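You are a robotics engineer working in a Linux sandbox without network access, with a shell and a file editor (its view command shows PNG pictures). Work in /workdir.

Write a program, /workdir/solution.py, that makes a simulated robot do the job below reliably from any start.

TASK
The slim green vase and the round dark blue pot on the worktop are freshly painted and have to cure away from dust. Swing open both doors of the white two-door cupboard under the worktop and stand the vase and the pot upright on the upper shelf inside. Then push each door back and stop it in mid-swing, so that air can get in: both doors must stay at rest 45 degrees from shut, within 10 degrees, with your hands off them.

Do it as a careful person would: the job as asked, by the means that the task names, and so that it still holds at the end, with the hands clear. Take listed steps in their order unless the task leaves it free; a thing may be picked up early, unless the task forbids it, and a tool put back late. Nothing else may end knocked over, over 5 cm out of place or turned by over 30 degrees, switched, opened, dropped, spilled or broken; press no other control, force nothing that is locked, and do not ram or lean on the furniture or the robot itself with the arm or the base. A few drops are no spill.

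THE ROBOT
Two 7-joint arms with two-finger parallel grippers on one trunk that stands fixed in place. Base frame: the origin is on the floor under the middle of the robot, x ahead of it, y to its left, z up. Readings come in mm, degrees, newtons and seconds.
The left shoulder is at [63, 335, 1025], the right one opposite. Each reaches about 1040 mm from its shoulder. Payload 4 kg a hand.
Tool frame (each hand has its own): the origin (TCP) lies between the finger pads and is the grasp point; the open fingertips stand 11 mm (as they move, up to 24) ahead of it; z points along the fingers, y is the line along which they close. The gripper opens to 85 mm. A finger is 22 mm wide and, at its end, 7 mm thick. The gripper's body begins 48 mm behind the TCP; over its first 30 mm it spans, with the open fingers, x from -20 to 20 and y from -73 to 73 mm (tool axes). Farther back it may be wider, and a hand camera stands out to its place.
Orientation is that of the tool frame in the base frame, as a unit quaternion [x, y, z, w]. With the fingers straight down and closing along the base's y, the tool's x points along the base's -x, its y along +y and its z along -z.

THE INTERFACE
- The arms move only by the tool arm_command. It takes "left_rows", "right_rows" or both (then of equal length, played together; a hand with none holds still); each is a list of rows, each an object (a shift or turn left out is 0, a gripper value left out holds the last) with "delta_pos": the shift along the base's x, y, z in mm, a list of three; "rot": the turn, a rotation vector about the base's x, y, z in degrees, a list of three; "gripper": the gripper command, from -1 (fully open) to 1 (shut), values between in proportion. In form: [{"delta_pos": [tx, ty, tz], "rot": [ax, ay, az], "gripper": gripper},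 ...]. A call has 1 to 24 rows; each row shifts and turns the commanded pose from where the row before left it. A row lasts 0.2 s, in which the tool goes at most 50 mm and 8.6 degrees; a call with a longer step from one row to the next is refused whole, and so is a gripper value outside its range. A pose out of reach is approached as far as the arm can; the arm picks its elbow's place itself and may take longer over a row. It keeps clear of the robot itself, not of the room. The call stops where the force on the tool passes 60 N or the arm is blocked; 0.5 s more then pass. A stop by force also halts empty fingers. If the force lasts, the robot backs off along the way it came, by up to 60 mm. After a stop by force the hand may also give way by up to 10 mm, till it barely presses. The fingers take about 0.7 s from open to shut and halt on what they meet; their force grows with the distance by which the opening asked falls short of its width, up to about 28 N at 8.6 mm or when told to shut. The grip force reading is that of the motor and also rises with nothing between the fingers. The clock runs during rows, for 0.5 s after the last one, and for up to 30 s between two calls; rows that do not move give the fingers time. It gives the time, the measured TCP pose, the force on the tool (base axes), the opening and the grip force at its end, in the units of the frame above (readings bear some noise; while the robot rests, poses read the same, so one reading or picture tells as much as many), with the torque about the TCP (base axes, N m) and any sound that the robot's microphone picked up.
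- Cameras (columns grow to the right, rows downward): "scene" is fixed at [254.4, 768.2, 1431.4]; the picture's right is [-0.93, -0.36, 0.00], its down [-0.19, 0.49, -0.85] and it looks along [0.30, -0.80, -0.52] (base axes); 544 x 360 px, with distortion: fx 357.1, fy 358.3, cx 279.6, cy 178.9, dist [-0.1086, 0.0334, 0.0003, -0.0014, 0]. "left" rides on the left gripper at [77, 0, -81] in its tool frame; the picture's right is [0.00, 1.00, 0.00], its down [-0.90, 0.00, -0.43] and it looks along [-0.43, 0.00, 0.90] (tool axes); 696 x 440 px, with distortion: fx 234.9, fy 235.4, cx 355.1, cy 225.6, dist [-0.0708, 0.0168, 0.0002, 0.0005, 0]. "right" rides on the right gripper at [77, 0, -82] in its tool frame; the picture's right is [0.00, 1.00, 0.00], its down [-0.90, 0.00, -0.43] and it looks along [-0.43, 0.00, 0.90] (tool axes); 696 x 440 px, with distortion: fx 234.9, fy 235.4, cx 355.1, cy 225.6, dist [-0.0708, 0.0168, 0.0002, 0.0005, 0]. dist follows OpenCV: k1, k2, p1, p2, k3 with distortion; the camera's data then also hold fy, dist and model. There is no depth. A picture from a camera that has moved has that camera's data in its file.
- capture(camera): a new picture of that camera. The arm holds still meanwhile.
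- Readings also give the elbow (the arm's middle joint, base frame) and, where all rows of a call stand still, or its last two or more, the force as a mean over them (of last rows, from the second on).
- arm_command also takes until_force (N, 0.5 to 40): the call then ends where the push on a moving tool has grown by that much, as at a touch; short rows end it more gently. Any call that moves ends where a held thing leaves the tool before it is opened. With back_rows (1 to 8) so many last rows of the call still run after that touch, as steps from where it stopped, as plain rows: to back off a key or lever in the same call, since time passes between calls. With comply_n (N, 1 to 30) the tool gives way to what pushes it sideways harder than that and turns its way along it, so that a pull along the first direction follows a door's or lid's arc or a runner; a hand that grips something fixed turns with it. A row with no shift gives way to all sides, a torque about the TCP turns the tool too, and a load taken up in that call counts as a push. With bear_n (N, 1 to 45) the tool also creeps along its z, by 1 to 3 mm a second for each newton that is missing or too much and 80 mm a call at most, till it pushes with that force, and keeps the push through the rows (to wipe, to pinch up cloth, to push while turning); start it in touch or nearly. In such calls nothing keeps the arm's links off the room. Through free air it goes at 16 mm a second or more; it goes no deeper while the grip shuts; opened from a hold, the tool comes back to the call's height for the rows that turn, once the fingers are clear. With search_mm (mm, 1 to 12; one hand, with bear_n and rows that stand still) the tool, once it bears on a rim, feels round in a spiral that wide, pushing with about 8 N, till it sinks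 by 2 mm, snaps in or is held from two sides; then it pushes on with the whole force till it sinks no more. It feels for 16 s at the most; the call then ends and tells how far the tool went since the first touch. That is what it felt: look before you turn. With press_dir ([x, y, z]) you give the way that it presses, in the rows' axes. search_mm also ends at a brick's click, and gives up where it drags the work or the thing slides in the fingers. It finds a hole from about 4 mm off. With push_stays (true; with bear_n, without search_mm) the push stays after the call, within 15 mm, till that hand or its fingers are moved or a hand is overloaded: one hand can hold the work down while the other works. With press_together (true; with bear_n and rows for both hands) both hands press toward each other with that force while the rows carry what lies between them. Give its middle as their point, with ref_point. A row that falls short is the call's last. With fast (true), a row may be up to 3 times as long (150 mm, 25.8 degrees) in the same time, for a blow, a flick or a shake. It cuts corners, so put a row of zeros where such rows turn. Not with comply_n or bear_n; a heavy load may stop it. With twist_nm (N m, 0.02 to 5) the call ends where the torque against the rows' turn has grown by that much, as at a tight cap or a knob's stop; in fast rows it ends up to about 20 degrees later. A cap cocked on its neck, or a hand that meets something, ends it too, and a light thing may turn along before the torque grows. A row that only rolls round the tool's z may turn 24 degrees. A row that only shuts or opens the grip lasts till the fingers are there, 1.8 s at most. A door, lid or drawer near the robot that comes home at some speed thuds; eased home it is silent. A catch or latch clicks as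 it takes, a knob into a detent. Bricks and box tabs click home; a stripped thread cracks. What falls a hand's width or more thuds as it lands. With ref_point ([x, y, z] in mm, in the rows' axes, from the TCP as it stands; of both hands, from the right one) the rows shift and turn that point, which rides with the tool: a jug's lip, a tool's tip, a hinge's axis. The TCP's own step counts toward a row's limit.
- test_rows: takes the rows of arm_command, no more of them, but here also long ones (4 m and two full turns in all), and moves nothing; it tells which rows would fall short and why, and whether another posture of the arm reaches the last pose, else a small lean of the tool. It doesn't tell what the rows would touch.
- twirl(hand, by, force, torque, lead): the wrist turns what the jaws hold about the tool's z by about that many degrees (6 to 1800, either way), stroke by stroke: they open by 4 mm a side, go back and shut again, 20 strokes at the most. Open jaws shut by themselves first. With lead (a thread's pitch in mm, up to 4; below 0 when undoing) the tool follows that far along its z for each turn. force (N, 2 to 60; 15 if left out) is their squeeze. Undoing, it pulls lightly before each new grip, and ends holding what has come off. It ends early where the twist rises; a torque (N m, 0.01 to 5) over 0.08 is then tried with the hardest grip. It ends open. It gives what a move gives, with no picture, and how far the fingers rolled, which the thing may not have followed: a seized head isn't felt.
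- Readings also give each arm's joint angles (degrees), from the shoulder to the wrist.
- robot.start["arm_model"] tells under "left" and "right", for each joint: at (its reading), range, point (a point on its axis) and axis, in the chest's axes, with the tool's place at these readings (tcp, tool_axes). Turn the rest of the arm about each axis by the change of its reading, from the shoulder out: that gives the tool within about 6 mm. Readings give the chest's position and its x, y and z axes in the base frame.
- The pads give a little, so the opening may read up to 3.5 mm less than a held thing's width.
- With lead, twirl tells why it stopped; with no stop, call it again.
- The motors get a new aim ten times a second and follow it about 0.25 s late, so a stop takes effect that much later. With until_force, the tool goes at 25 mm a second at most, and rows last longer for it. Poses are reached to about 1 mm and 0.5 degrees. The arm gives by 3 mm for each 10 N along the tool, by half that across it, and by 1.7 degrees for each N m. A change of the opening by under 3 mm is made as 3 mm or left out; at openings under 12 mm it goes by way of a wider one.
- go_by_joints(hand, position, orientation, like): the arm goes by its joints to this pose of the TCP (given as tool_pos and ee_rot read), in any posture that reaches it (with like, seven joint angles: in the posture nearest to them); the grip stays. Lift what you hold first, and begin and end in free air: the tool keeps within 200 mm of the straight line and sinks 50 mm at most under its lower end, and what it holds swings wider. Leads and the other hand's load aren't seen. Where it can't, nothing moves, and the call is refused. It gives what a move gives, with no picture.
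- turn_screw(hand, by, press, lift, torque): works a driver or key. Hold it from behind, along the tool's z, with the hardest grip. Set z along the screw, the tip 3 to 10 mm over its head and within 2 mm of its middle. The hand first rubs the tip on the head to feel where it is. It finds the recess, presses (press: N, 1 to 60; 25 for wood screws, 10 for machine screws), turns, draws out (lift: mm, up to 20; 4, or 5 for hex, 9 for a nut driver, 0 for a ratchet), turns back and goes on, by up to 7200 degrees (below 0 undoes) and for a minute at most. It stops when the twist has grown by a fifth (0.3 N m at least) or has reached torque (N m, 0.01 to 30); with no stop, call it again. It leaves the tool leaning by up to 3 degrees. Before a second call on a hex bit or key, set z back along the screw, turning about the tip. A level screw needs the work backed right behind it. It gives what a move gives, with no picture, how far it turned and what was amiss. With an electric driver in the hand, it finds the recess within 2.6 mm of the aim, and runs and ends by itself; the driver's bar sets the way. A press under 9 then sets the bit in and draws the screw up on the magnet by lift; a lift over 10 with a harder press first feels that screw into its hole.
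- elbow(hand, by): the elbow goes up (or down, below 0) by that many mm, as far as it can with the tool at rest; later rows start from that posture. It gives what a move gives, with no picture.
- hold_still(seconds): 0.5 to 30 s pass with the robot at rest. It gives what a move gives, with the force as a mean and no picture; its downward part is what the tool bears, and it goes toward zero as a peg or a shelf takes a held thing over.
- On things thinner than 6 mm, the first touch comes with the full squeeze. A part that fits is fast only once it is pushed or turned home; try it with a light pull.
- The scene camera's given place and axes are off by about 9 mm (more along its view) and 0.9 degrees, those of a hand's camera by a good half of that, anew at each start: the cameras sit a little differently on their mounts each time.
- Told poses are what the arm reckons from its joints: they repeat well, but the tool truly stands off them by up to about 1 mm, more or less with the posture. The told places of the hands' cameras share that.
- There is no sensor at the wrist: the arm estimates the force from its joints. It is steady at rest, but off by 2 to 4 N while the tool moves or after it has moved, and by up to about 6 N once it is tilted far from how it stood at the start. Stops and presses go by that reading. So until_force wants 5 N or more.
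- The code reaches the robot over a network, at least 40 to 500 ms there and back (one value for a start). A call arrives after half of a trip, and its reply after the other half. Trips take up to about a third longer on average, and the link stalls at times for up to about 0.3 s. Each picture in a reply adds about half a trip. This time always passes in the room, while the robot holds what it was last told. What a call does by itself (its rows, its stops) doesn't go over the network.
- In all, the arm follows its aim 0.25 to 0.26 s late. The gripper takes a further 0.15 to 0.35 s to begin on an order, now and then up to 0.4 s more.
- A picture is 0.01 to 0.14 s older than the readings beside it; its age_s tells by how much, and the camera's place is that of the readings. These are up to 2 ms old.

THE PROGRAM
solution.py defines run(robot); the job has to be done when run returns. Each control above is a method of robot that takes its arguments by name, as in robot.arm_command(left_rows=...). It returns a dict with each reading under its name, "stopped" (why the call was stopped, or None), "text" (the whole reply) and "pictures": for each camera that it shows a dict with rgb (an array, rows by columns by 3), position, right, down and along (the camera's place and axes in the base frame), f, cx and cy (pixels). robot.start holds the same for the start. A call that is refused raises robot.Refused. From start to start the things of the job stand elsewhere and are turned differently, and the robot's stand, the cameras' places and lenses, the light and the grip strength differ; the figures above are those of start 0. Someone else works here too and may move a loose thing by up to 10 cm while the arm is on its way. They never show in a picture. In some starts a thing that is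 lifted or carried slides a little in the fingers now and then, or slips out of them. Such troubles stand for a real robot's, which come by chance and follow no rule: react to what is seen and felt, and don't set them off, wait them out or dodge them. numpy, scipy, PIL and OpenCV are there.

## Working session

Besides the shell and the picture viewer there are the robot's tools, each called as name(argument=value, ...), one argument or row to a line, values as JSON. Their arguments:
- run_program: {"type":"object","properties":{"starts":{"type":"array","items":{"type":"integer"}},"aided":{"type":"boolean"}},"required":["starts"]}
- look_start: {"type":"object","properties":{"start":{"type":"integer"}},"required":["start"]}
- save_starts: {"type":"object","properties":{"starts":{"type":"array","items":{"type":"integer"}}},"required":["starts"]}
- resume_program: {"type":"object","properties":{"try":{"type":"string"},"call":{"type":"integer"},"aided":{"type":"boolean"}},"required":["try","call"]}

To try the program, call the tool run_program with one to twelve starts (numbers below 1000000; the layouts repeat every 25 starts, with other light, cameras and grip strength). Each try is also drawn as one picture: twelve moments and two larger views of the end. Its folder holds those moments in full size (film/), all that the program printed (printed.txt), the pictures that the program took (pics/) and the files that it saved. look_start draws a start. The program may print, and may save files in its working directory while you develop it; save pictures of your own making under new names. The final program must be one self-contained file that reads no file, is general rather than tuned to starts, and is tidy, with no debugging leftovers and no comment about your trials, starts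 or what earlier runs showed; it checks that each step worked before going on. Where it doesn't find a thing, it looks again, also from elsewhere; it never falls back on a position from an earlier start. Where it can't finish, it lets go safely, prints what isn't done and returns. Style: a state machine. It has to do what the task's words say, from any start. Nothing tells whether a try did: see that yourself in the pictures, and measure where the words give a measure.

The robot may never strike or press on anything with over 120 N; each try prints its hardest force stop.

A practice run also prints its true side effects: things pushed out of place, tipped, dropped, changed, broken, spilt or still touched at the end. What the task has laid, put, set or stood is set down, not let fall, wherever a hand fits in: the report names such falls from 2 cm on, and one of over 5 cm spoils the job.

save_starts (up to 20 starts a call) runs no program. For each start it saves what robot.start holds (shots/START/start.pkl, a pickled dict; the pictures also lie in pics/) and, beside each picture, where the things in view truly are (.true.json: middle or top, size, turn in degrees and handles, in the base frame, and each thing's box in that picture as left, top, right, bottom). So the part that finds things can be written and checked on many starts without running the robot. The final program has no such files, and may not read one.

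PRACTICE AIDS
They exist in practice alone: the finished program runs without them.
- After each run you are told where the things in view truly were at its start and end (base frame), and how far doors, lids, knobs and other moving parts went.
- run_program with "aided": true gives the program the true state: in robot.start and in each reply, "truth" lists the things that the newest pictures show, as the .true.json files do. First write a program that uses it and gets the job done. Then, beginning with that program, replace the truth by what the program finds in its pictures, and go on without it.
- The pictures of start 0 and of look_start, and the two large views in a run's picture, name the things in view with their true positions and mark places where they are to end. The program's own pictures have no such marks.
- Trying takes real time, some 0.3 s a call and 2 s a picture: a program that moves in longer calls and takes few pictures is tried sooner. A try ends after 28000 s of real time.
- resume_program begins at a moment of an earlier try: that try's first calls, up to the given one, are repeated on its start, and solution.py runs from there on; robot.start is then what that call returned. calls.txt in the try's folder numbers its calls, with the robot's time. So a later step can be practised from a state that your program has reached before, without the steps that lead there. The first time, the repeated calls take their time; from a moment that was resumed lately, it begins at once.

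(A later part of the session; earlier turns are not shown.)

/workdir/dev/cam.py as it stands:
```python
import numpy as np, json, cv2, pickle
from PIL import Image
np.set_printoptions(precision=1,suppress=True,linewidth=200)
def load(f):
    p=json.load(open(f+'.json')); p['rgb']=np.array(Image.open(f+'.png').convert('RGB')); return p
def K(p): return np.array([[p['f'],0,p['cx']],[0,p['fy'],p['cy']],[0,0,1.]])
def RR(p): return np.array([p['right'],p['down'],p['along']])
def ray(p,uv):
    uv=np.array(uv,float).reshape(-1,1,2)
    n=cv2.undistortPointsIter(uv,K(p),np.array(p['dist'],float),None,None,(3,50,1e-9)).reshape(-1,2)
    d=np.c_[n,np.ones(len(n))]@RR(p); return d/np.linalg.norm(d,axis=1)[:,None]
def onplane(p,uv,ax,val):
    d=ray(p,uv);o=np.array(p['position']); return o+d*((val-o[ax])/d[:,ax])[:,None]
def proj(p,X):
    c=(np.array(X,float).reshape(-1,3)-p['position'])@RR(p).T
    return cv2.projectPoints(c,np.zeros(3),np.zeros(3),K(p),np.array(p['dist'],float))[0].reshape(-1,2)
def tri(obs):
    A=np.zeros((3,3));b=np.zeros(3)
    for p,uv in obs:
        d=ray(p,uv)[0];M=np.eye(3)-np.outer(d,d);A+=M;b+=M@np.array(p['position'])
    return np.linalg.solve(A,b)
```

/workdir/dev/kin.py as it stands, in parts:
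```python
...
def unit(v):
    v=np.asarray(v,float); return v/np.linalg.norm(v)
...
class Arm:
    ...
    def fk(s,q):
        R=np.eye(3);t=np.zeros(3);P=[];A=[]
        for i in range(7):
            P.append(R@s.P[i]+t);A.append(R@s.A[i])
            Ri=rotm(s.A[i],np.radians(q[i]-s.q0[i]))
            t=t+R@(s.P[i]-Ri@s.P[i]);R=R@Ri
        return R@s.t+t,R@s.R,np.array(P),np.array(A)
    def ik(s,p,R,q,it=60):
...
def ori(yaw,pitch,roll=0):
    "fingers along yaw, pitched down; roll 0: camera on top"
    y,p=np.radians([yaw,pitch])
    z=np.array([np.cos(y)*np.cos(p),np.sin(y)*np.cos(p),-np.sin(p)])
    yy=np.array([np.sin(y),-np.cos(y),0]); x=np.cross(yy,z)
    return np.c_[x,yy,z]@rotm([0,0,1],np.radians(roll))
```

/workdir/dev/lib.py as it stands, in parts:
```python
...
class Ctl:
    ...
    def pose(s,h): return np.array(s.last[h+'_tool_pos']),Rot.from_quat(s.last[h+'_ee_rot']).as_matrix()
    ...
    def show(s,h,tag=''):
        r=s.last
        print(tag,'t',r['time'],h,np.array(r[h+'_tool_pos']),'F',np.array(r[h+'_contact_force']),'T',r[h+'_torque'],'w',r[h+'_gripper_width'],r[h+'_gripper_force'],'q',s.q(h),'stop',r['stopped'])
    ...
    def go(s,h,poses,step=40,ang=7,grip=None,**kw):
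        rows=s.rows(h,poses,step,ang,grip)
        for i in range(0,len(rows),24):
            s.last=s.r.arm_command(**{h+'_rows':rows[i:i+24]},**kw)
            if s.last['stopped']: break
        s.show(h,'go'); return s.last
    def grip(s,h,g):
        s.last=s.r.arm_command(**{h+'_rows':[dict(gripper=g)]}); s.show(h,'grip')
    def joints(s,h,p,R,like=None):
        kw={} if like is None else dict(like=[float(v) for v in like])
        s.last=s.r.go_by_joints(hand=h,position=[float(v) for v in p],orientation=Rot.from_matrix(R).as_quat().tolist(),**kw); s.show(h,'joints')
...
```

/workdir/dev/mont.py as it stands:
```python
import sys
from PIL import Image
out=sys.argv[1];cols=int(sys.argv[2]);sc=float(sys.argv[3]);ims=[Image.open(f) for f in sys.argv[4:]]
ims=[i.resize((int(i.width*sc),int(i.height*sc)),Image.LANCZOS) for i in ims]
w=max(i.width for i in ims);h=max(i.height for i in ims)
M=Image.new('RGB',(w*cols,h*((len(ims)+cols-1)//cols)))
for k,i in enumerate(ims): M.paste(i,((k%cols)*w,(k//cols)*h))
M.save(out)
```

```bash
cd /workdir; python3 - <<'E'
import sys,re,pickle;sys.path.insert(0,'dev')
from kin import *
np.set_printoptions(precision=1,suppress=True,linewidth=200)
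S=pickle.load(open('shots/4/start.pkl','rb'))
A={h:Arm(S,h) for h in('left','right')}
def track(a,q0,q1,W=None):
    p0,R0,_,_=a.fk(q0);p1,R1,_,_=a.fk(q1);w=Rot.from_matrix(R1@R0.T).as_rotvec();q=q0.copy()
    for s in np.linspace(0,1,40)[1:]:
        r=a.ik(p0+s*(p1-p0),Rot.from_rotvec(s*w).as_matrix()@R0,q)
        if r is None: return None
        q=r
    return q
for f in('004','006','007'):
    prev={}
    for l in open(f'runs/{f}_start4/printed.txt'):
        m=re.match(r'(\w+) t \S+ (\w+) .* q \[(.*)\]',l)
        if not m: continue
        q=np.array(m[3].split(),float);h=m[2]
        if m[1]=='go' and h in prev and np.abs(q-prev[h]).max()>8:
            r=track(A[h],prev[h],q)
            print(h[0],prev[h],'->',q,'| minnorm',None if r is None else r-q)
        prev[h]=q
E
```

```text
l [  -4.2    5.   -58.   133.2   75.2   39.6 -111.9] -> [  32.3   72.5  -28.3  126.6  133.1   95.9 -172.7] | minnorm [ 0. -0.  0.  0. -0. -0. -0.]
l [  32.3   72.5  -28.3  126.6  133.1   95.9 -172.7] -> [  19.9   75.4   -7.   132.   175.5   95.4 -174.9] | minnorm None
l [ 41.3  66.1 -11.2 124.  -46.9 -78.9   0.1] -> [ 33.6  72.6  -6.  106.  -37.6 -67.2   6.1] | minnorm [ 0. -0.  0.  0. -0.  0. -0.]
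l [ 33.6  73.4  -4.8 118.9 -27.1 -77.9  -1.5] -> [ 32.6  76.3  -2.  128.4 -17.  -89.2  -5.9] | minnorm [-0.1  0.  -0.1 -0.   0.  -0.   0.1]
l [ 32.6  76.3  -2.  128.4 -17.  -89.2  -5.9] -> [  30.2   84.4    6.   140.    -1.6 -108.9   -7.9] | minnorm [-0.  -0.  -0.1 -0.   0.   0.   0.1]
l [  30.2   84.4    6.   140.    -1.6 -108.9   -7.9] -> [-30.7 101.4 -24.9 145.5  37.4 -89.8  68. ] | minnorm None
l [-30.7 101.4 -24.9 145.5  37.4 -89.8  68. ] -> [-73.  105.1 -32.4 144.1  37.8 -41.1  94.2] | minnorm None
l [-73.  105.  -32.4 144.1  37.8 -41.1  94.2] -> [-101.7   99.7  -48.2  130.6   48.3   18.1   86.8] | minnorm None
l [-101.7   99.7  -48.2  130.6   48.3   18.1   86.8] -> [-105.6   99.7  -61.1  108.6   35.8   58.9  103.5] | minnorm [-0.1  0.2 -0.2  0.   0.3  0.2 -0.3]
l [-105.6   99.7  -61.1  108.6   35.8   58.9  103.5] -> [-99.8  98.9 -64.7  91.5  32.9  78.6 112.2] | minnorm [ 0.1 -0.2  0.3  0.  -0.3 -0.2  0.2]
l [-99.8  98.9 -64.7  91.5  32.9  78.6 112.2] -> [-89.8  98.1 -65.6  71.3  32.5  96.9 122.6] | minnorm [-0.1  0.3 -0.6  0.   0.5  0.2 -0.4]
l [-89.9  98.  -65.5  71.4  32.4  96.7 122.6] -> [-85.3  96.1 -66.2  54.3  30.4 109.1 128.3] | minnorm [-0.1  0.3 -0.7  0.   0.6  0.2 -0.4]
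l [-85.3  96.1 -66.2  54.3  30.4 109.1 128.3] -> [-108.6   45.   -82.8   81.9   14.4   89.9   89. ] | minnorm [ 0.  -0.3  0.4  0.  -0.3 -0.1  0.3]
r [ 44.8  66.3 -14.7 115.9 -53.4 -76.4   7.5] -> [ 38.   73.3  -8.7  98.6 -45.5 -64.7  13. ] | minnorm [-0.7  0.1 -1.  -0.   0.2 -0.6  0.7]
r [ 37.7  72.9  -8.6 111.9 -34.2 -73.1   4.6] -> [ 37.7  74.4  -6.7 122.4 -25.3 -82.8  -1.1] | minnorm [-0.3  0.  -0.3 -0.   0.  -0.1  0.3]
r [ 37.7  74.4  -6.7 122.4 -25.3 -82.8  -1.1] -> [  36.5   80.5   -1.   135.3  -11.2 -100.3   -6.2] | minnorm [-0.2  0.  -0.2 -0.   0.1 -0.   0.3]
r [  36.5   80.5   -1.   135.3  -11.2 -100.3   -6.2] -> [  10.5   92.3   -9.1  144.6   19.9 -115.2   28.6] | minnorm None
r [  10.5   92.3   -9.1  144.6   19.9 -115.2   28.6] -> [-57.1 125.5 -45.5 145.4  21.9 -65.8 113. ] | minnorm None
r [-63.  126.2 -45.5 145.4  18.7 -59.6 118.1] -> [-94.9  91.7 -52.2 101.5  22.6  63.5 120.2] | minnorm None
r [-94.9  91.7 -52.2 101.5  22.6  63.5 120.2] -> [-87.7  91.2 -53.6  83.8  22.8  82.5 126.7] | minnorm [-0.1  0.1 -0.3  0.   0.2  0.1 -0.2]
r [-86.9  90.2 -54.4  77.1  21.4  89.1 128.4] -> [-115.2   29.2  -77.7   99.    -1.    78.7   98.1] | minnorm [-0.   0.2 -0.3  0.   0.2 -0.  -0.3]
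l [ 57.5   5.   27.2 109.    5.3  37.2 -14.1] -> [ 69.9  78.1  31.  123.1 -24.8 -62.7 -40. ] | minnorm [ 1.2  0.7  1.6  0.   0.4  0.8 -1.9]
l [ 69.9  78.1  31.  123.1 -24.8 -62.7 -40. ] -> [ 55.5 101.8  31.8 107.3 -39.5 -70.1 -44.8] | minnorm [-0.1 -0.1 -0.1  0.   0.  -0.1  0.1]
l [ 55.5 101.8  31.8 107.3 -39.5 -70.1 -44.8] -> [  38.   110.1   62.4  111.2   -4.1 -115.2  -63.3] | minnorm None
l [  38.   110.1   62.4  111.2   -4.1 -115.2  -63.3] -> [ 66.3  76.   26.5 123.1 -25.6 -64.5 -33.6] | minnorm [ 13.3   8.5  17.2   0.4   6.2   8.4 -22.3]
l [ 66.3  76.   26.5 123.1 -25.6 -64.5 -33.6] -> [ 97.1  31.8  81.2 100.9 -20.7  32.2 -16.4] | minnorm [ 0.3  1.   1.5  0.  -2.7  0.5  2.3]
l [ 97.1  31.8  81.2 100.9 -20.7  32.2 -16.4] -> [ 27.5  58.5  67.8   2.4 -60.  106.6 -22.4] | minnorm [  0.5  -0.8 -16.9   2.5  17.4  -1.6   1. ]
l [ 27.5  58.5  67.8   2.4 -60.  106.6 -22.4] -> [ 97.1  54.9  84.9  99.1 -73.2  22.   20.2] | minnorm [-0.8 -3.5 -4.7 -0.   7.2 -4.5 -4.6]
l [ 97.1  54.9  84.9  99.1 -73.2  22.   20.2] -> [  97.6  105.7   96.2  123.3 -156.5   40.8   55.4] | minnorm [ 0.1 -4.1 -3.9  0.  -4.9 -1.8  8.1]
```

```bash
cd /workdir; cat > solution.py <<'E'
import sys,os,time
sys.path.insert(0,'/workdir/dev')
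from lib import *
def run(robot):
    c=Ctl(robot)
    def tr(n,cam='scene'):
        r=robot.capture(camera=cam);t=next((t for t in r['truth'] if n in t['name']),None);print('   ',n,t and (t['centre'],t['tilt'],t['foot_top_z']));return t
    def still(h):
        c.last=robot.hold_still(seconds=1);c.show(h,'still')
    h='right';a=c.arm[h]
    c.grip(h,-1)
    R=ori(15,30);p=np.array([733,-105,870+130.])-6*R[:,2]
    q=a.ik(p-130*R[:,2]+[0,0,50],R,[20,10,0,120,0,-20,0]);print(q)
    c.joints(h,p-130*R[:,2]+[0,0,50],R,q)
    c.go(h,[(p-100*R[:,2],R)]);tr('vase',h)
    c.go(h,[(p-50*R[:,2],R)]);tr('vase',h)
    c.go(h,[(p,R)],step=20);tr('vase',h);still(h)
    c.grip(h,1);tr('vase',h);still(h)
    c.go(h,[(p+[0,0,40],R)],step=15);tr('vase',h);still(h)
    c.go(h,[([560,-130,1040],R),([560,-130,660],R)],step=25);tr('vase',h)
    c.go(h,[([820,-130,655],R)],step=25);tr('vase',h);still(h)
    c.go(h,[([820,-130,620],R)],step=4,until_force=6);tr('vase',h);still(h)
    c.grip(h,-1);tr('vase',h)
    p,_=c.pose(h)
    c.go(h,[(p-80*R[:,2],R)]);tr('vase',h)
    c.go(h,[([560,-130,700],R),([500,-300,1150],ori(15,50))])
    h='left';a=c.arm[h]
    c.grip(h,0.1)
    R=ori(-15,40);p=np.array([755,52,870+100-9.])-58*R[:,1]
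    up=unit(-R[:,2]+[0,0,.5])
    q=a.ik(p+150*up,R,[20,10,0,120,0,-20,0]);print(q)
    c.joints(h,p+150*up,R,q);tr('pot',h)
    c.go(h,[(p+60*up,R)]);tr('pot',h)
    c.go(h,[(p,R)],step=15);tr('pot',h);still(h)
    c.grip(h,1);tr('pot',h);still(h)
    c.go(h,[(p+[0,0,40],R)],step=15);tr('pot',h);still(h);tr('pot','right')
    c.go(h,[([560,200,1000],R),([560,200,620],R)],step=25);tr('pot',h)
    c.go(h,[([820,200,615],R)],step=25);tr('pot',h);still(h)
    c.go(h,[([820,200,580],R)],step=4,until_force=6);tr('pot',h);still(h)
    c.grip(h,0.1);tr('pot',h)
    p,_=c.pose(h)
    c.go(h,[(p-70*R[:,2],R)],step=20);tr('pot',h)
    c.go(h,[([560,130,700],R)]);tr('pot',h)
E
```

```text
(no output)
```

resume_program(
  try="runs/006_start4",
  call=52,
  aided=true,
)

```text
start 4: the program ran to its end; ended at 205 s after 58 calls; force stops 0; side effects: none; picture: runs/008_start4/film.png
truly, at the start (base frame, mm): left paint cupboard door middle [707.0, 253.0, 490.0], turned to 0.0 degrees (shut 0.0, open 108.0); right paint cupboard door middle [707.0, -195.0, 490.0], turned to 0.0 degrees (shut 0.0, open 108.0); poured vase middle [733.0, -105.0, 945.0], turned -30.0 degrees; marbled pot middle [755.0, 52.0, 920.0], turned -104.0 degrees
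truly, at the end (base frame, mm): left paint cupboard door middle [474.0, 490.0, 490.0], turned to 95.6 degrees (shut 0.0, open 108.0); right paint cupboard door middle [475.0, -448.0, 490.0], turned to 99.6 degrees (shut 0.0, open 108.0); poured vase middle [825.0, -128.0, 575.0], turned -30.0 degrees; top paint cupboard shelf top [980.0, 29.0, 500.0], turned -90.0 degrees; marbled pot middle [811.0, 144.0, 550.0], turned -101.0 degrees; kitchen scale tare button middle [834.0, 236.0, 889.0], slid to -0.0 (shut 0.0, open 2.0); kitchen scale middle [920.0, 291.0, 879.0], turned -90.0 degrees
truly, parts that move: left paint cupboard door turns from 0 (shut) to 108 (open) degrees: 0 at the start, 0 to 95.6 on the way, 95.6 at the end; right paint cupboard door turns from 0 (shut) to 108 (open) degrees: 0 at the start, 0 to 99.6 on the way, 99.6 at the end; kitchen scale tare button slides from 0 (shut) to 2 (open) mm: -0 at the start, -0 to -0 on the way, -0 at the end
.0, 920.0], 0, [870.0, 970.0])
still t 173.4 left [769.  108.5 960.6] F [ 0.  -1.4 -0.8] T [0.33, -0.04, 0.17] w 38.3 0.0 q [21.9 38.2  5.5 90.7 -5.5  1.2  1.1] stop None
grip t 175.1 left [769.3 109.1 961.7] F [ 1.1 -1.   2.6] T [0.63, 0.14, 0.04] w 10.8 22.2 q [22.3 38.1  6.2 90.5 -5.5  1.7  1.1] stop None
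    pot ([753.0, 55.0, 921.0], 2, [869.0, 974.0])
still t 177.3 left [769.3 109.1 961.7] F [ 0.9 -1.   2.6] T [0.64, 0.13, 0.05] w 10.8 21.6 q [22.3 38.1  6.1 90.5 -5.5  1.7  1.1] stop None
go t 178.7 left [769.9 107.1 999.3] F [ 0.5 -1.1 -5.9] T [0.61, -0.14, 0.08] w 9.2 21.6 q [22.4 35.2  6.4 87.7 -5.3  7.3  1.1] stop None
    pot ([759.0, 53.0, 956.0], 3, [902.0, 1010.0])
still t 180.9 left [770.2 107.6 999.4] F [-0.3 -0.6 -5.3] T [0.55, -0.16, 0.09] w 9.2 22.1 q [22.3 35.2  6.3 87.8 -5.3  7.2  1.1] stop None
    pot ([759.0, 53.0, 956.0], 3, [903.0, 1010.0])
go t 188.1 left [559.6 199.1 619.2] F [ 0.5 -0.9 -4.3] T [0.66, -0.04, -0.14] w 9.2 22.3 q [ 11.9  79.4  -2.1 125.8   1.  -75.2   3. ] stop None
    pot ([548.0, 144.0, 576.0], 3, [523.0, 629.0])
go t 191.7 left [821.  200.8 614.7] F [ 0.7 -1.3 -6.9] T [0.52, -0.26, 0.08] w 9.2 21.8 q [  5.3  79.4  -3.   77.6  11.7 -26.7  -2.4] stop None
    pot ([810.0, 146.0, 572.0], 3, [518.0, 625.0])
still t 193.9 left [821.1 200.8 615.1] F [ 0.6 -1.  -5.7] T [0.49, -0.15, 0.07] w 9.2 21.5 q [  5.6  79.3  -2.6  77.6  11.3 -26.5  -2.3] stop None
go t 196.2 left [820.4 200.3 594. ] F [ 0.4 -0.8 -2.5] T [0.66, 0.03, -0.09] w 8.8 21.9 q [  5.7  81.9  -2.7  75.5  11.4 -26.8  -2.2] stop stopped in row 8 (left hand): the force on the tool changed by as much as was asked; the commanded pose now lies on the row's line, as far along as the tool got
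    pot ([809.0, 145.0, 552.0], 3, [498.0, 607.0])
still t 198.4 left [820.3 200.2 594.2] F [ 1.1 -1.7 -4.7] T [0.59, -0.15, 0.06] w 8.8 22.3 q [  5.8  81.9  -2.5  75.7  11.2 -27.3  -2.2] stop None
grip t 200.0 left [820.4 200.  595.1] F [ 1.7 -1.9 -0.5] T [0.34, 0.05, 0.06] w 38.3 0.2 q [  5.3  81.9  -3.   75.8  11.7 -27.5  -2.4] stop None
    pot ([811.0, 144.0, 550.0], 0, [500.0, 600.0])
go t 202.0 left [768.7 214.1 639.8] F [ 1.6 -1.9 -0.5] T [0.45, 0.08, 0.12] w 38.3 0.0 q [  5.1  73.6  -2.   91.6  10.3 -34.9  -0.9] stop None
    pot ([811.0, 144.0, 550.0], 0, [500.0, 600.0])
go t 204.5 left [560.1 129.9 699.8] F [ 1.6 -1.5 -1.1] T [0.4, -0.12, -0.15] w 38.3 0.0 q [ 23.4  65.2  -4.5 129.1 -11.8 -64.9   1.8] stop None
    pot ([811.0, 144.0, 550.0], 0, [500.0, 600.0])
```

```bash
cd /workdir/runs/008_start4; head -36 printed.txt | cut -c1-150; ls pics/*.png | tr '\n' ' ' | sed 's/pics\///g'; cd pics; python3 /workdir/dev/mont.py /tmp/m.png 4 0.55 $(ls *_right.png | grep -v ^000 | sed -n '1p;2p;3p;4p;5p;7p;10p;11p') $(ls *_left.png | grep -v ^000 | sed -n '1p;2p;3p;4p;5p;7p;10p;11p')
```

```text
grip t 107.0 right [ 301.  -532.4 1042.9] F [ 0.3  1.  -1.7] T [0.33, 0.26, -0.01] w 85.1 0.2 q [-113.4   27.7  -73.6   99.8   -1.2   78.2  104. ] sto
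[ 50.2   8.5  31.8 115.1 -21.6  -2.3  15.9]
joints t 115.3 right [ 619.  -135.6 1117.6] F [ 0.5  2.8 -2.6] T [0.09, 0.11, -0.4] w 85.1 0.2 q [ 52.6   8.6  34.4 115.2 -18.8  -2.3  13.1] stop None
go t 116.6 right [ 644.7 -128.5 1052.9] F [ 0.2  3.3 -2.7] T [-0.19, 0.0, -0.57] w 85.1 0.1 q [ 31.   17.3  11.6 117.1 -10.2 -14.2   4.3] stop None
    vase ([733.0, -105.0, 945.0], 0, [870.0, 1021.0])
go t 118.2 right [ 686.1 -117.6 1028.3] F [ 1.   2.7 -2.4] T [0.0, 0.06, -0.61] w 85.1 0.1 q [ 27.3  24.4   8.5 111.5  -7.8 -15.7   2. ] stop None
    vase ([733.0, -105.0, 945.0], 0, [870.0, 1021.0])
go t 120.0 right [ 728.3 -106.4 1003.3] F [-0.8  2.9 -2.9] T [0.13, -0.18, -0.51] w 85.1 0.1 q [ 25.9  31.3   7.7 104.7  -7.2 -15.4   1.5] stop None
    vase ([733.0, -105.0, 945.0], 0, [870.0, 1021.0])
still t 122.1 right [ 727.9 -106.6 1003.3] F [-0.7  2.4 -2.3] T [0.15, -0.11, -0.44] w 85.1 0.0 q [ 25.9  31.3   7.7 104.8  -7.2 -15.5   1.5] stop Non
grip t 124.4 right [ 727.9 -106.6 1003.5] F [-1.   2.2 -2.4] T [0.2, -0.13, -0.43] w 40.9 21.3 q [ 25.8  31.2   7.5 104.8  -7.1 -15.5   1.4] stop None
    vase ([733.0, -105.0, 945.0], 0, [870.0, 1021.0])
still t 126.6 right [ 727.9 -106.5 1003.5] F [-1.   2.6 -2.6] T [0.15, -0.18, -0.47] w 40.9 21.8 q [ 25.8  31.2   7.5 104.8  -7.1 -15.5   1.4] stop No
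go t 128.0 right [ 727.6 -105.8 1042.8] F [ 0.4  3.6 -3.7] T [0.0, 0.3, -0.67] w 40.9 21.3 q [ 27.3  27.5   9.5 102.1  -8.   -9.    2.3] stop None
    vase ([733.0, -104.0, 985.0], 1, [909.0, 1060.0])
still t 130.2 right [ 727.8 -106.1 1042.5] F [ 0.3  2.9 -3.4] T [0.03, 0.35, -0.6] w 40.9 21.4 q [ 27.3  27.6   9.5 102.1  -8.   -9.    2.3] stop None
go t 135.7 right [ 560.  -130.1  659.3] F [-0.2  2.5 -3.8] T [-0.08, 0.24, -0.32] w 40.9 21.6 q [ 34.4  80.6   6.9 126.4 -12.1 -84.5 -14.2] stop None
    vase ([565.0, -128.0, 602.0], 0, [526.0, 677.0])
go t 139.4 right [ 819.4 -130.6  654.5] F [ 0.2  3.7 -3.9] T [0.03, 0.06, -0.64] w 40.9 21.7 q [ 21.5  79.3  11.9  82.1   3.6 -41.1 -15.1] stop None
    vase ([825.0, -128.0, 597.0], 0, [521.0, 672.0])
still t 141.6 right [ 819.3 -130.4  654.8] F [ 0.   3.6 -3.9] T [0.03, 0.05, -0.65] w 40.9 21.6 q [ 21.5  79.3  12.   82.1   3.6 -41.1 -15. ] stop Non
go t 144.1 right [ 821.5 -129.2  633.5] F [ 0.9  3.6 -2. ] T [0.1, 0.01, -0.67] w 40.9 21.2 q [ 22.5  82.4  13.6  79.5   3.1 -41.7 -16.8] stop stopped
    vase ([827.0, -127.0, 575.0], 0, [500.0, 651.0])
still t 146.3 right [ 820.4 -129.5  633.4] F [ 0.5  3.4 -1.8] T [0.11, 0.0, -0.67] w 40.9 21.4 q [ 22.5  82.4  13.6  79.8   3.  -41.9 -16.8] stop None
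grip t 148.1 right [ 820.4 -129.9  633.2] F [-1.8  3.2 -1. ] T [0.21, 0.13, -0.61] w 85.1 0.0 q [ 22.6  82.2  13.6  79.7   3.  -41.2 -16.7] stop None
    vase ([825.0, -128.0, 575.0], 0, [500.0, 651.0])
go t 149.9 right [ 753.1 -147.2  673.7] F [-0.5  2.9 -1.9] T [0.13, 0.13, -0.57] w 85.1 0.0 q [ 23.9  74.9  13.5  98.2   2.3 -52.6 -15.2] stop None
    vase ([825.0, -128.0, 575.0], 0, [500.0, 651.0])
go t 158.5 right [ 500.3 -300.3 1148.8] F [ 0.6  3.3 -1.6] T [-0.26, 0.27, -0.31] w 85.1 0.0 q [ -12.2   -8.1   -6.1  108.1  159.7  -43.7 -149.2] stop
grip t 160.1 left [ 311.6  620.7 1067.1] F [ 0.2 -2.1 -1.2] T [0.28, 0.04, 0.02] w 38.3 0.0 q [-108.5   45.2  -82.7   81.8   14.4   90.1   89.1] stop 
[27.4 19.5 11.5 96.6 -5.  14.3  0.9]
joints t 167.2 left [ 689.3  130.  1085.5] F [ 0.4 -1.2 -0.8] T [0.32, -0.05, 0.0] w 38.3 0.0 q [26.6 19.5 10.4 96.5 -3.7 14.4  0.1] stop None
    pot ([755.0, 52.0, 920.0], 0, [870.0, 970.0])
go t 169.1 left [ 738.2  116.2 1011.4] F [ 0.3 -1.4 -0.4] T [0.42, -0.07, 0.06] w 38.3 0.1 q [23.1 30.6  6.9 93.7 -5.4  6.   1. ] stop None
    pot ([755.0, 52.0, 920.0], 0, [870.0, 970.0])
go t 171.3 left [769.  108.6 960.5] F [-0.1 -1.4 -0.8] T [0.35, -0.06, 0.16] w 38.3 0.1 q [21.8 38.2  5.5 90.7 -5.5  1.2  1.1] stop None
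068_scene.png 073_right.png 075_right.png 077_right.png 081_right.png 084_right.png 088_right.png 091_right.png 094_right.png 098_right.png 100_right.png 106_left.png 108_left.png 110_left.png 113_left.png 117_left.png 119_right.png 123_left.png 125_left.png 128_left.png 132_left.png 134_left.png 136_left.png 
```

View /tmp/m.png

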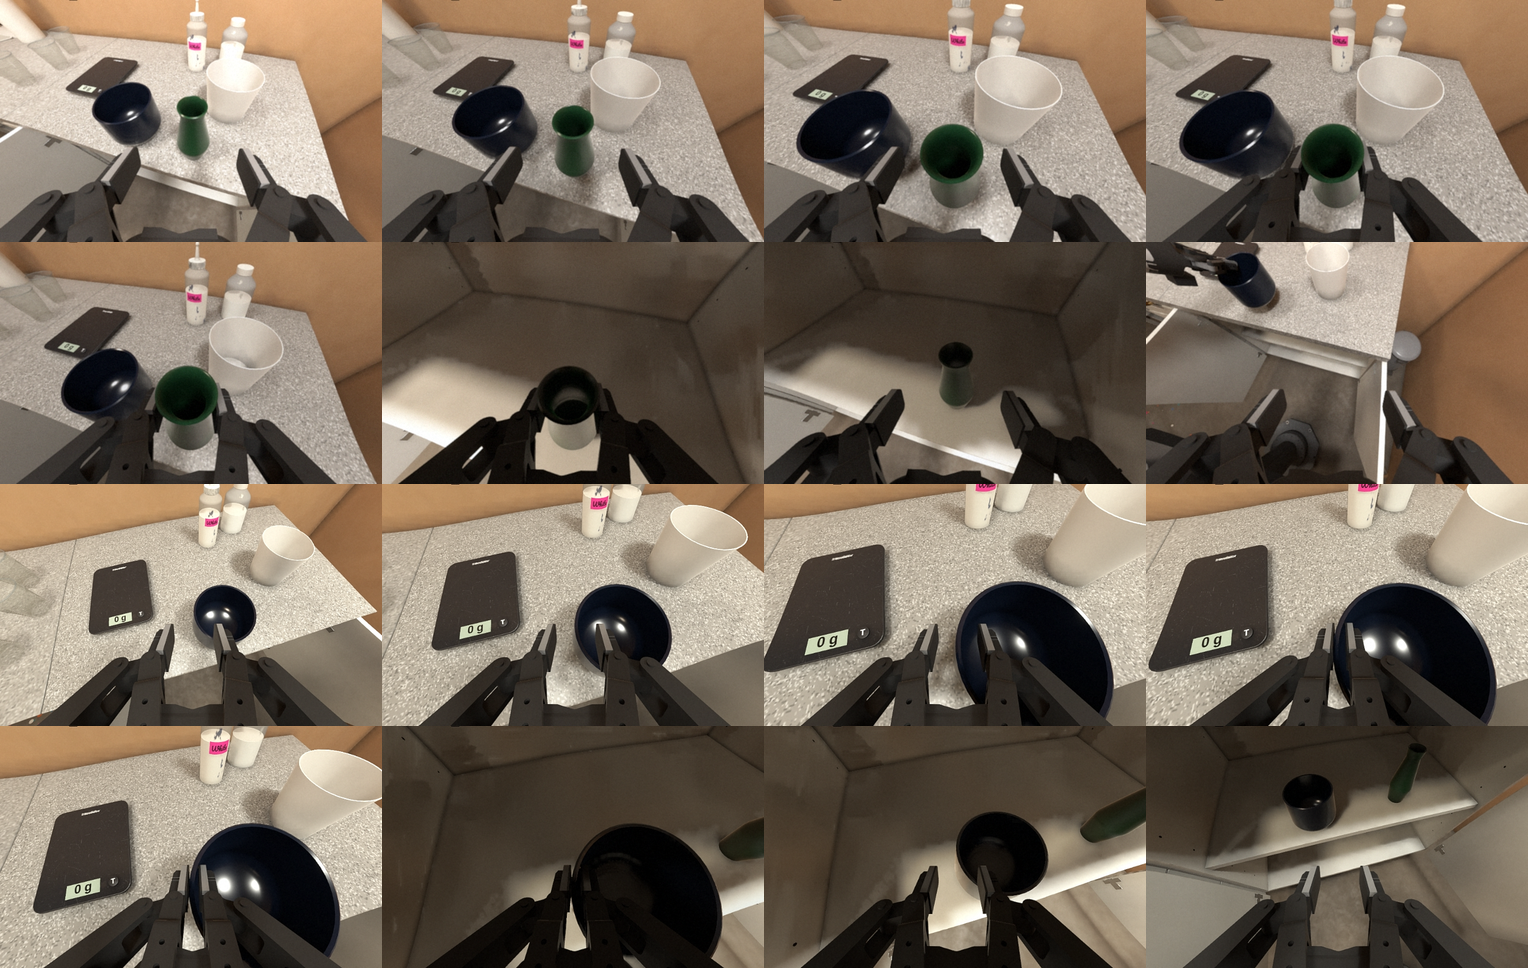

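```bash
cd /workdir; python3 - <<'E'
import sys;sys.path.insert(0,'dev')
from cam import *
ims=[]
def box(p,im,lo,hi,col):
    c=[lo,hi]
    for a in range(3):
        for i in(0,1):
            for j in(0,1):
                o=[k for k in range(3) if k!=a]
                X=np.zeros((60,3));X[:,a]=np.linspace(lo[a],hi[a],60);X[:,o[0]]=c[i][o[0]];X[:,o[1]]=c[j][o[1]]
                cc=(X-p['position'])@RR(p).T
                ok=(cc[:,2]>20)&(np.abs(cc[:,0])<1.7*cc[:,2])&(np.abs(cc[:,1])<1.1*cc[:,2])
                if ok.sum()>1:
                    for u in proj(p,X[ok]): cv2.circle(im,(int(u[0]),int(u[1])),1,col,-1)
for f in ['runs/004_start4/pics/006_right','runs/008_start4/pics/119_right','shots/8/pics/000_left','shots/23/pics/000_right','shots/12/pics/000_right','shots/13/pics/000_right']:
    p=load(f);im=np.clip(255*(p['rgb']/255.)**0.6,0,255).astype(np.uint8)
    box(p,im,[-100,-460,700],[160,460,740],(255,0,0))
    s=int(f.split('/')[1]) if f[0]=='s' else 4
    if s not in(8,13):
        x,y={4:(698,29),23:(648,279),12:(698,79.5)}[s]
        box(p,im,[x-1500,y-880,0],[x+570,y+2000,870],(0,0,255))
    ims.append(im)
Image.fromarray(np.vstack([np.hstack(ims[:2]),np.hstack(ims[2:4]),np.hstack(ims[4:])])).save('/tmp/m.png')
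E
```

```text
(no output)
```

View /tmp/m.png

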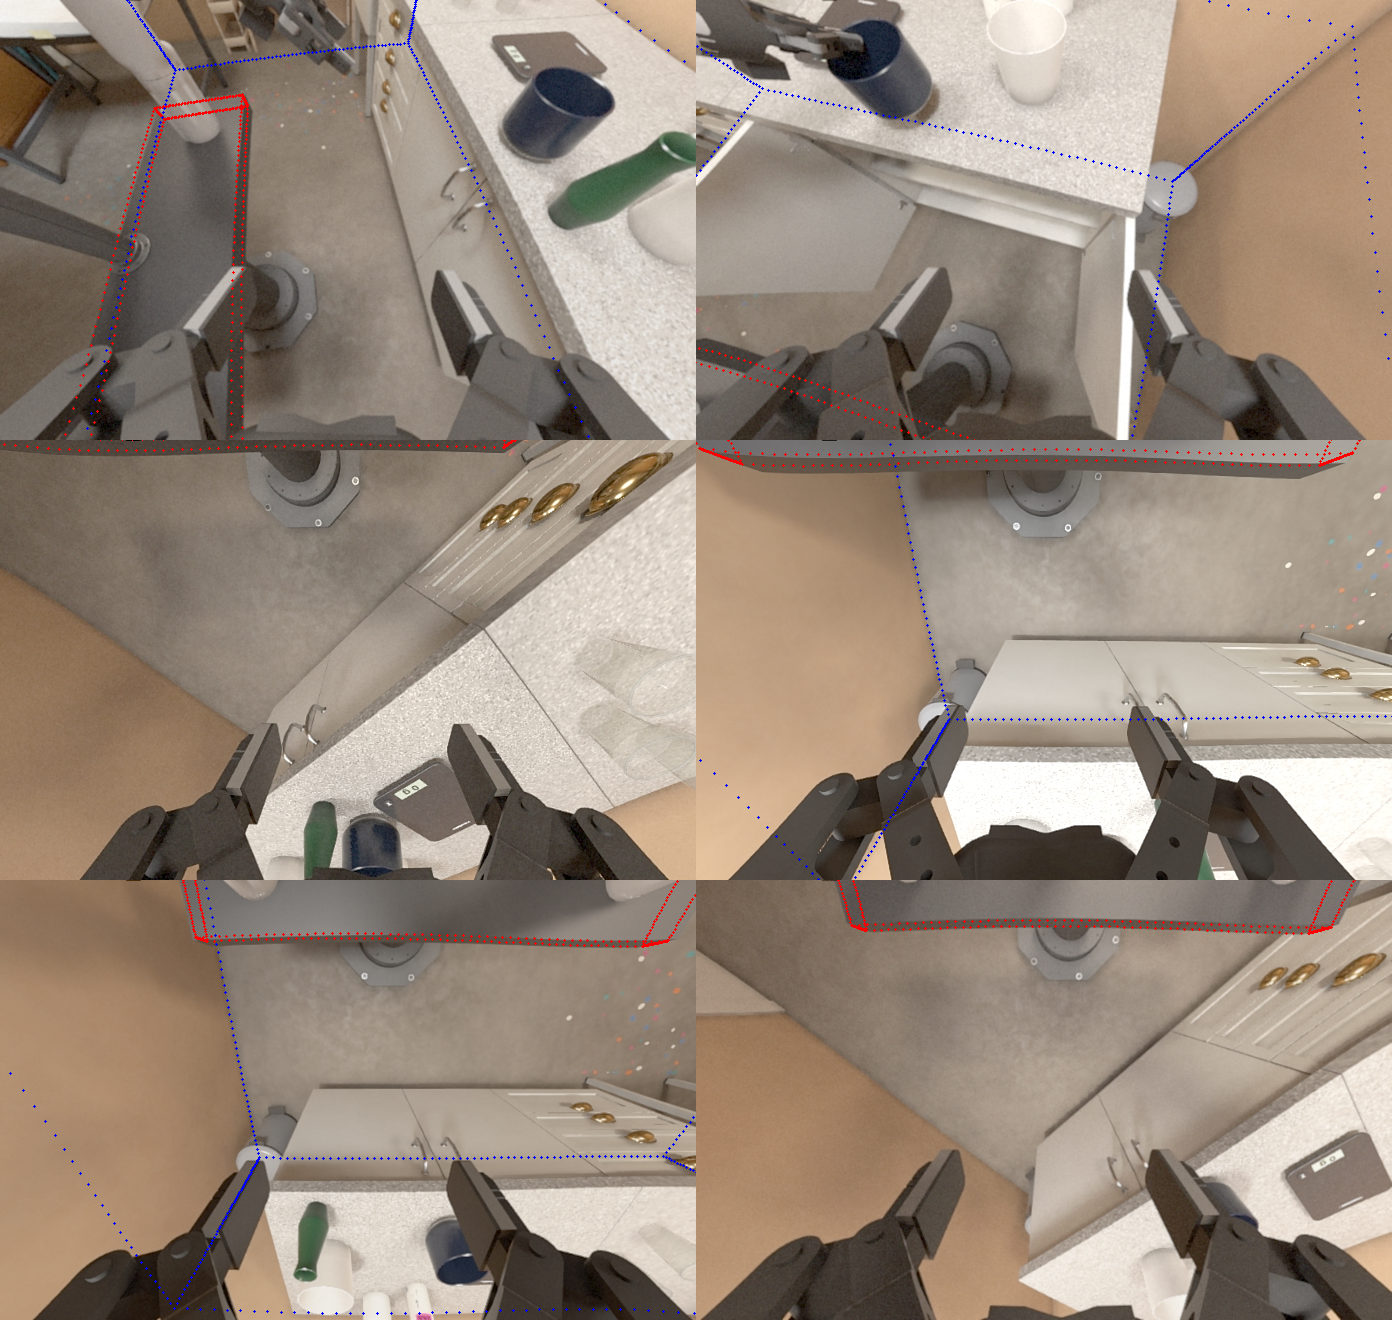

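```bash
cd /workdir; python3 - <<'E'
import sys;sys.path.insert(0,'dev')
from cam import *
A=[];b=[]
for s in range(25):
  for h in('left','right'):
    p=load(f'shots/{s}/pics/000_{h}');g=cv2.GaussianBlur(p['rgb'].mean(2).astype(np.float32),(0,0),1)
    xs=np.linspace(150,200,101);sc=np.zeros(101);n=0
    for y in np.r_[-400:-260:10,260:400:10]:
        X=np.c_[xs,np.full(101,y),np.full(101,700)];uv=proj(p,X).astype(np.float32)
        if uv[:,1].min()<2 or uv[:,0].min()<5 or uv[:,0].max()>690: continue
        v=cv2.remap(g,uv[None,:,0],uv[None,:,1],1)[0];sc+=np.gradient(v);n+=1
    if n>5:
        x=xs[sc.argmax()];o=p['position'];k=(x-o[0])/(700-o[2])
        A.append([1,k]);b.append(x)
A=np.array(A);b=np.array(b);print(b);print(A[:,1]*100)
print(np.median(b),np.linalg.lstsq(A,b,rcond=None)[0])
E
```

```text
[163.  150.  179.5 156.5 167.5 174.5 167.5 166.  174.  167.  164.5 169.  163.  164.  161.5 167.5 161.5 171.  172.5 166.5 168.5 183.  176.5 165.5 165.  165.  175. ]
[29.8 21.9 26.  24.9 26.2 26.7 20.1 15.6 17.6 19.5 30.2 27.  18.5 27.7 22.8 20.5 29.2 18.  24.7 23.5 20.1 24.7 30.3 19.2 24.7 17.6 27.2]
167.0 [163.5  17.5]
```

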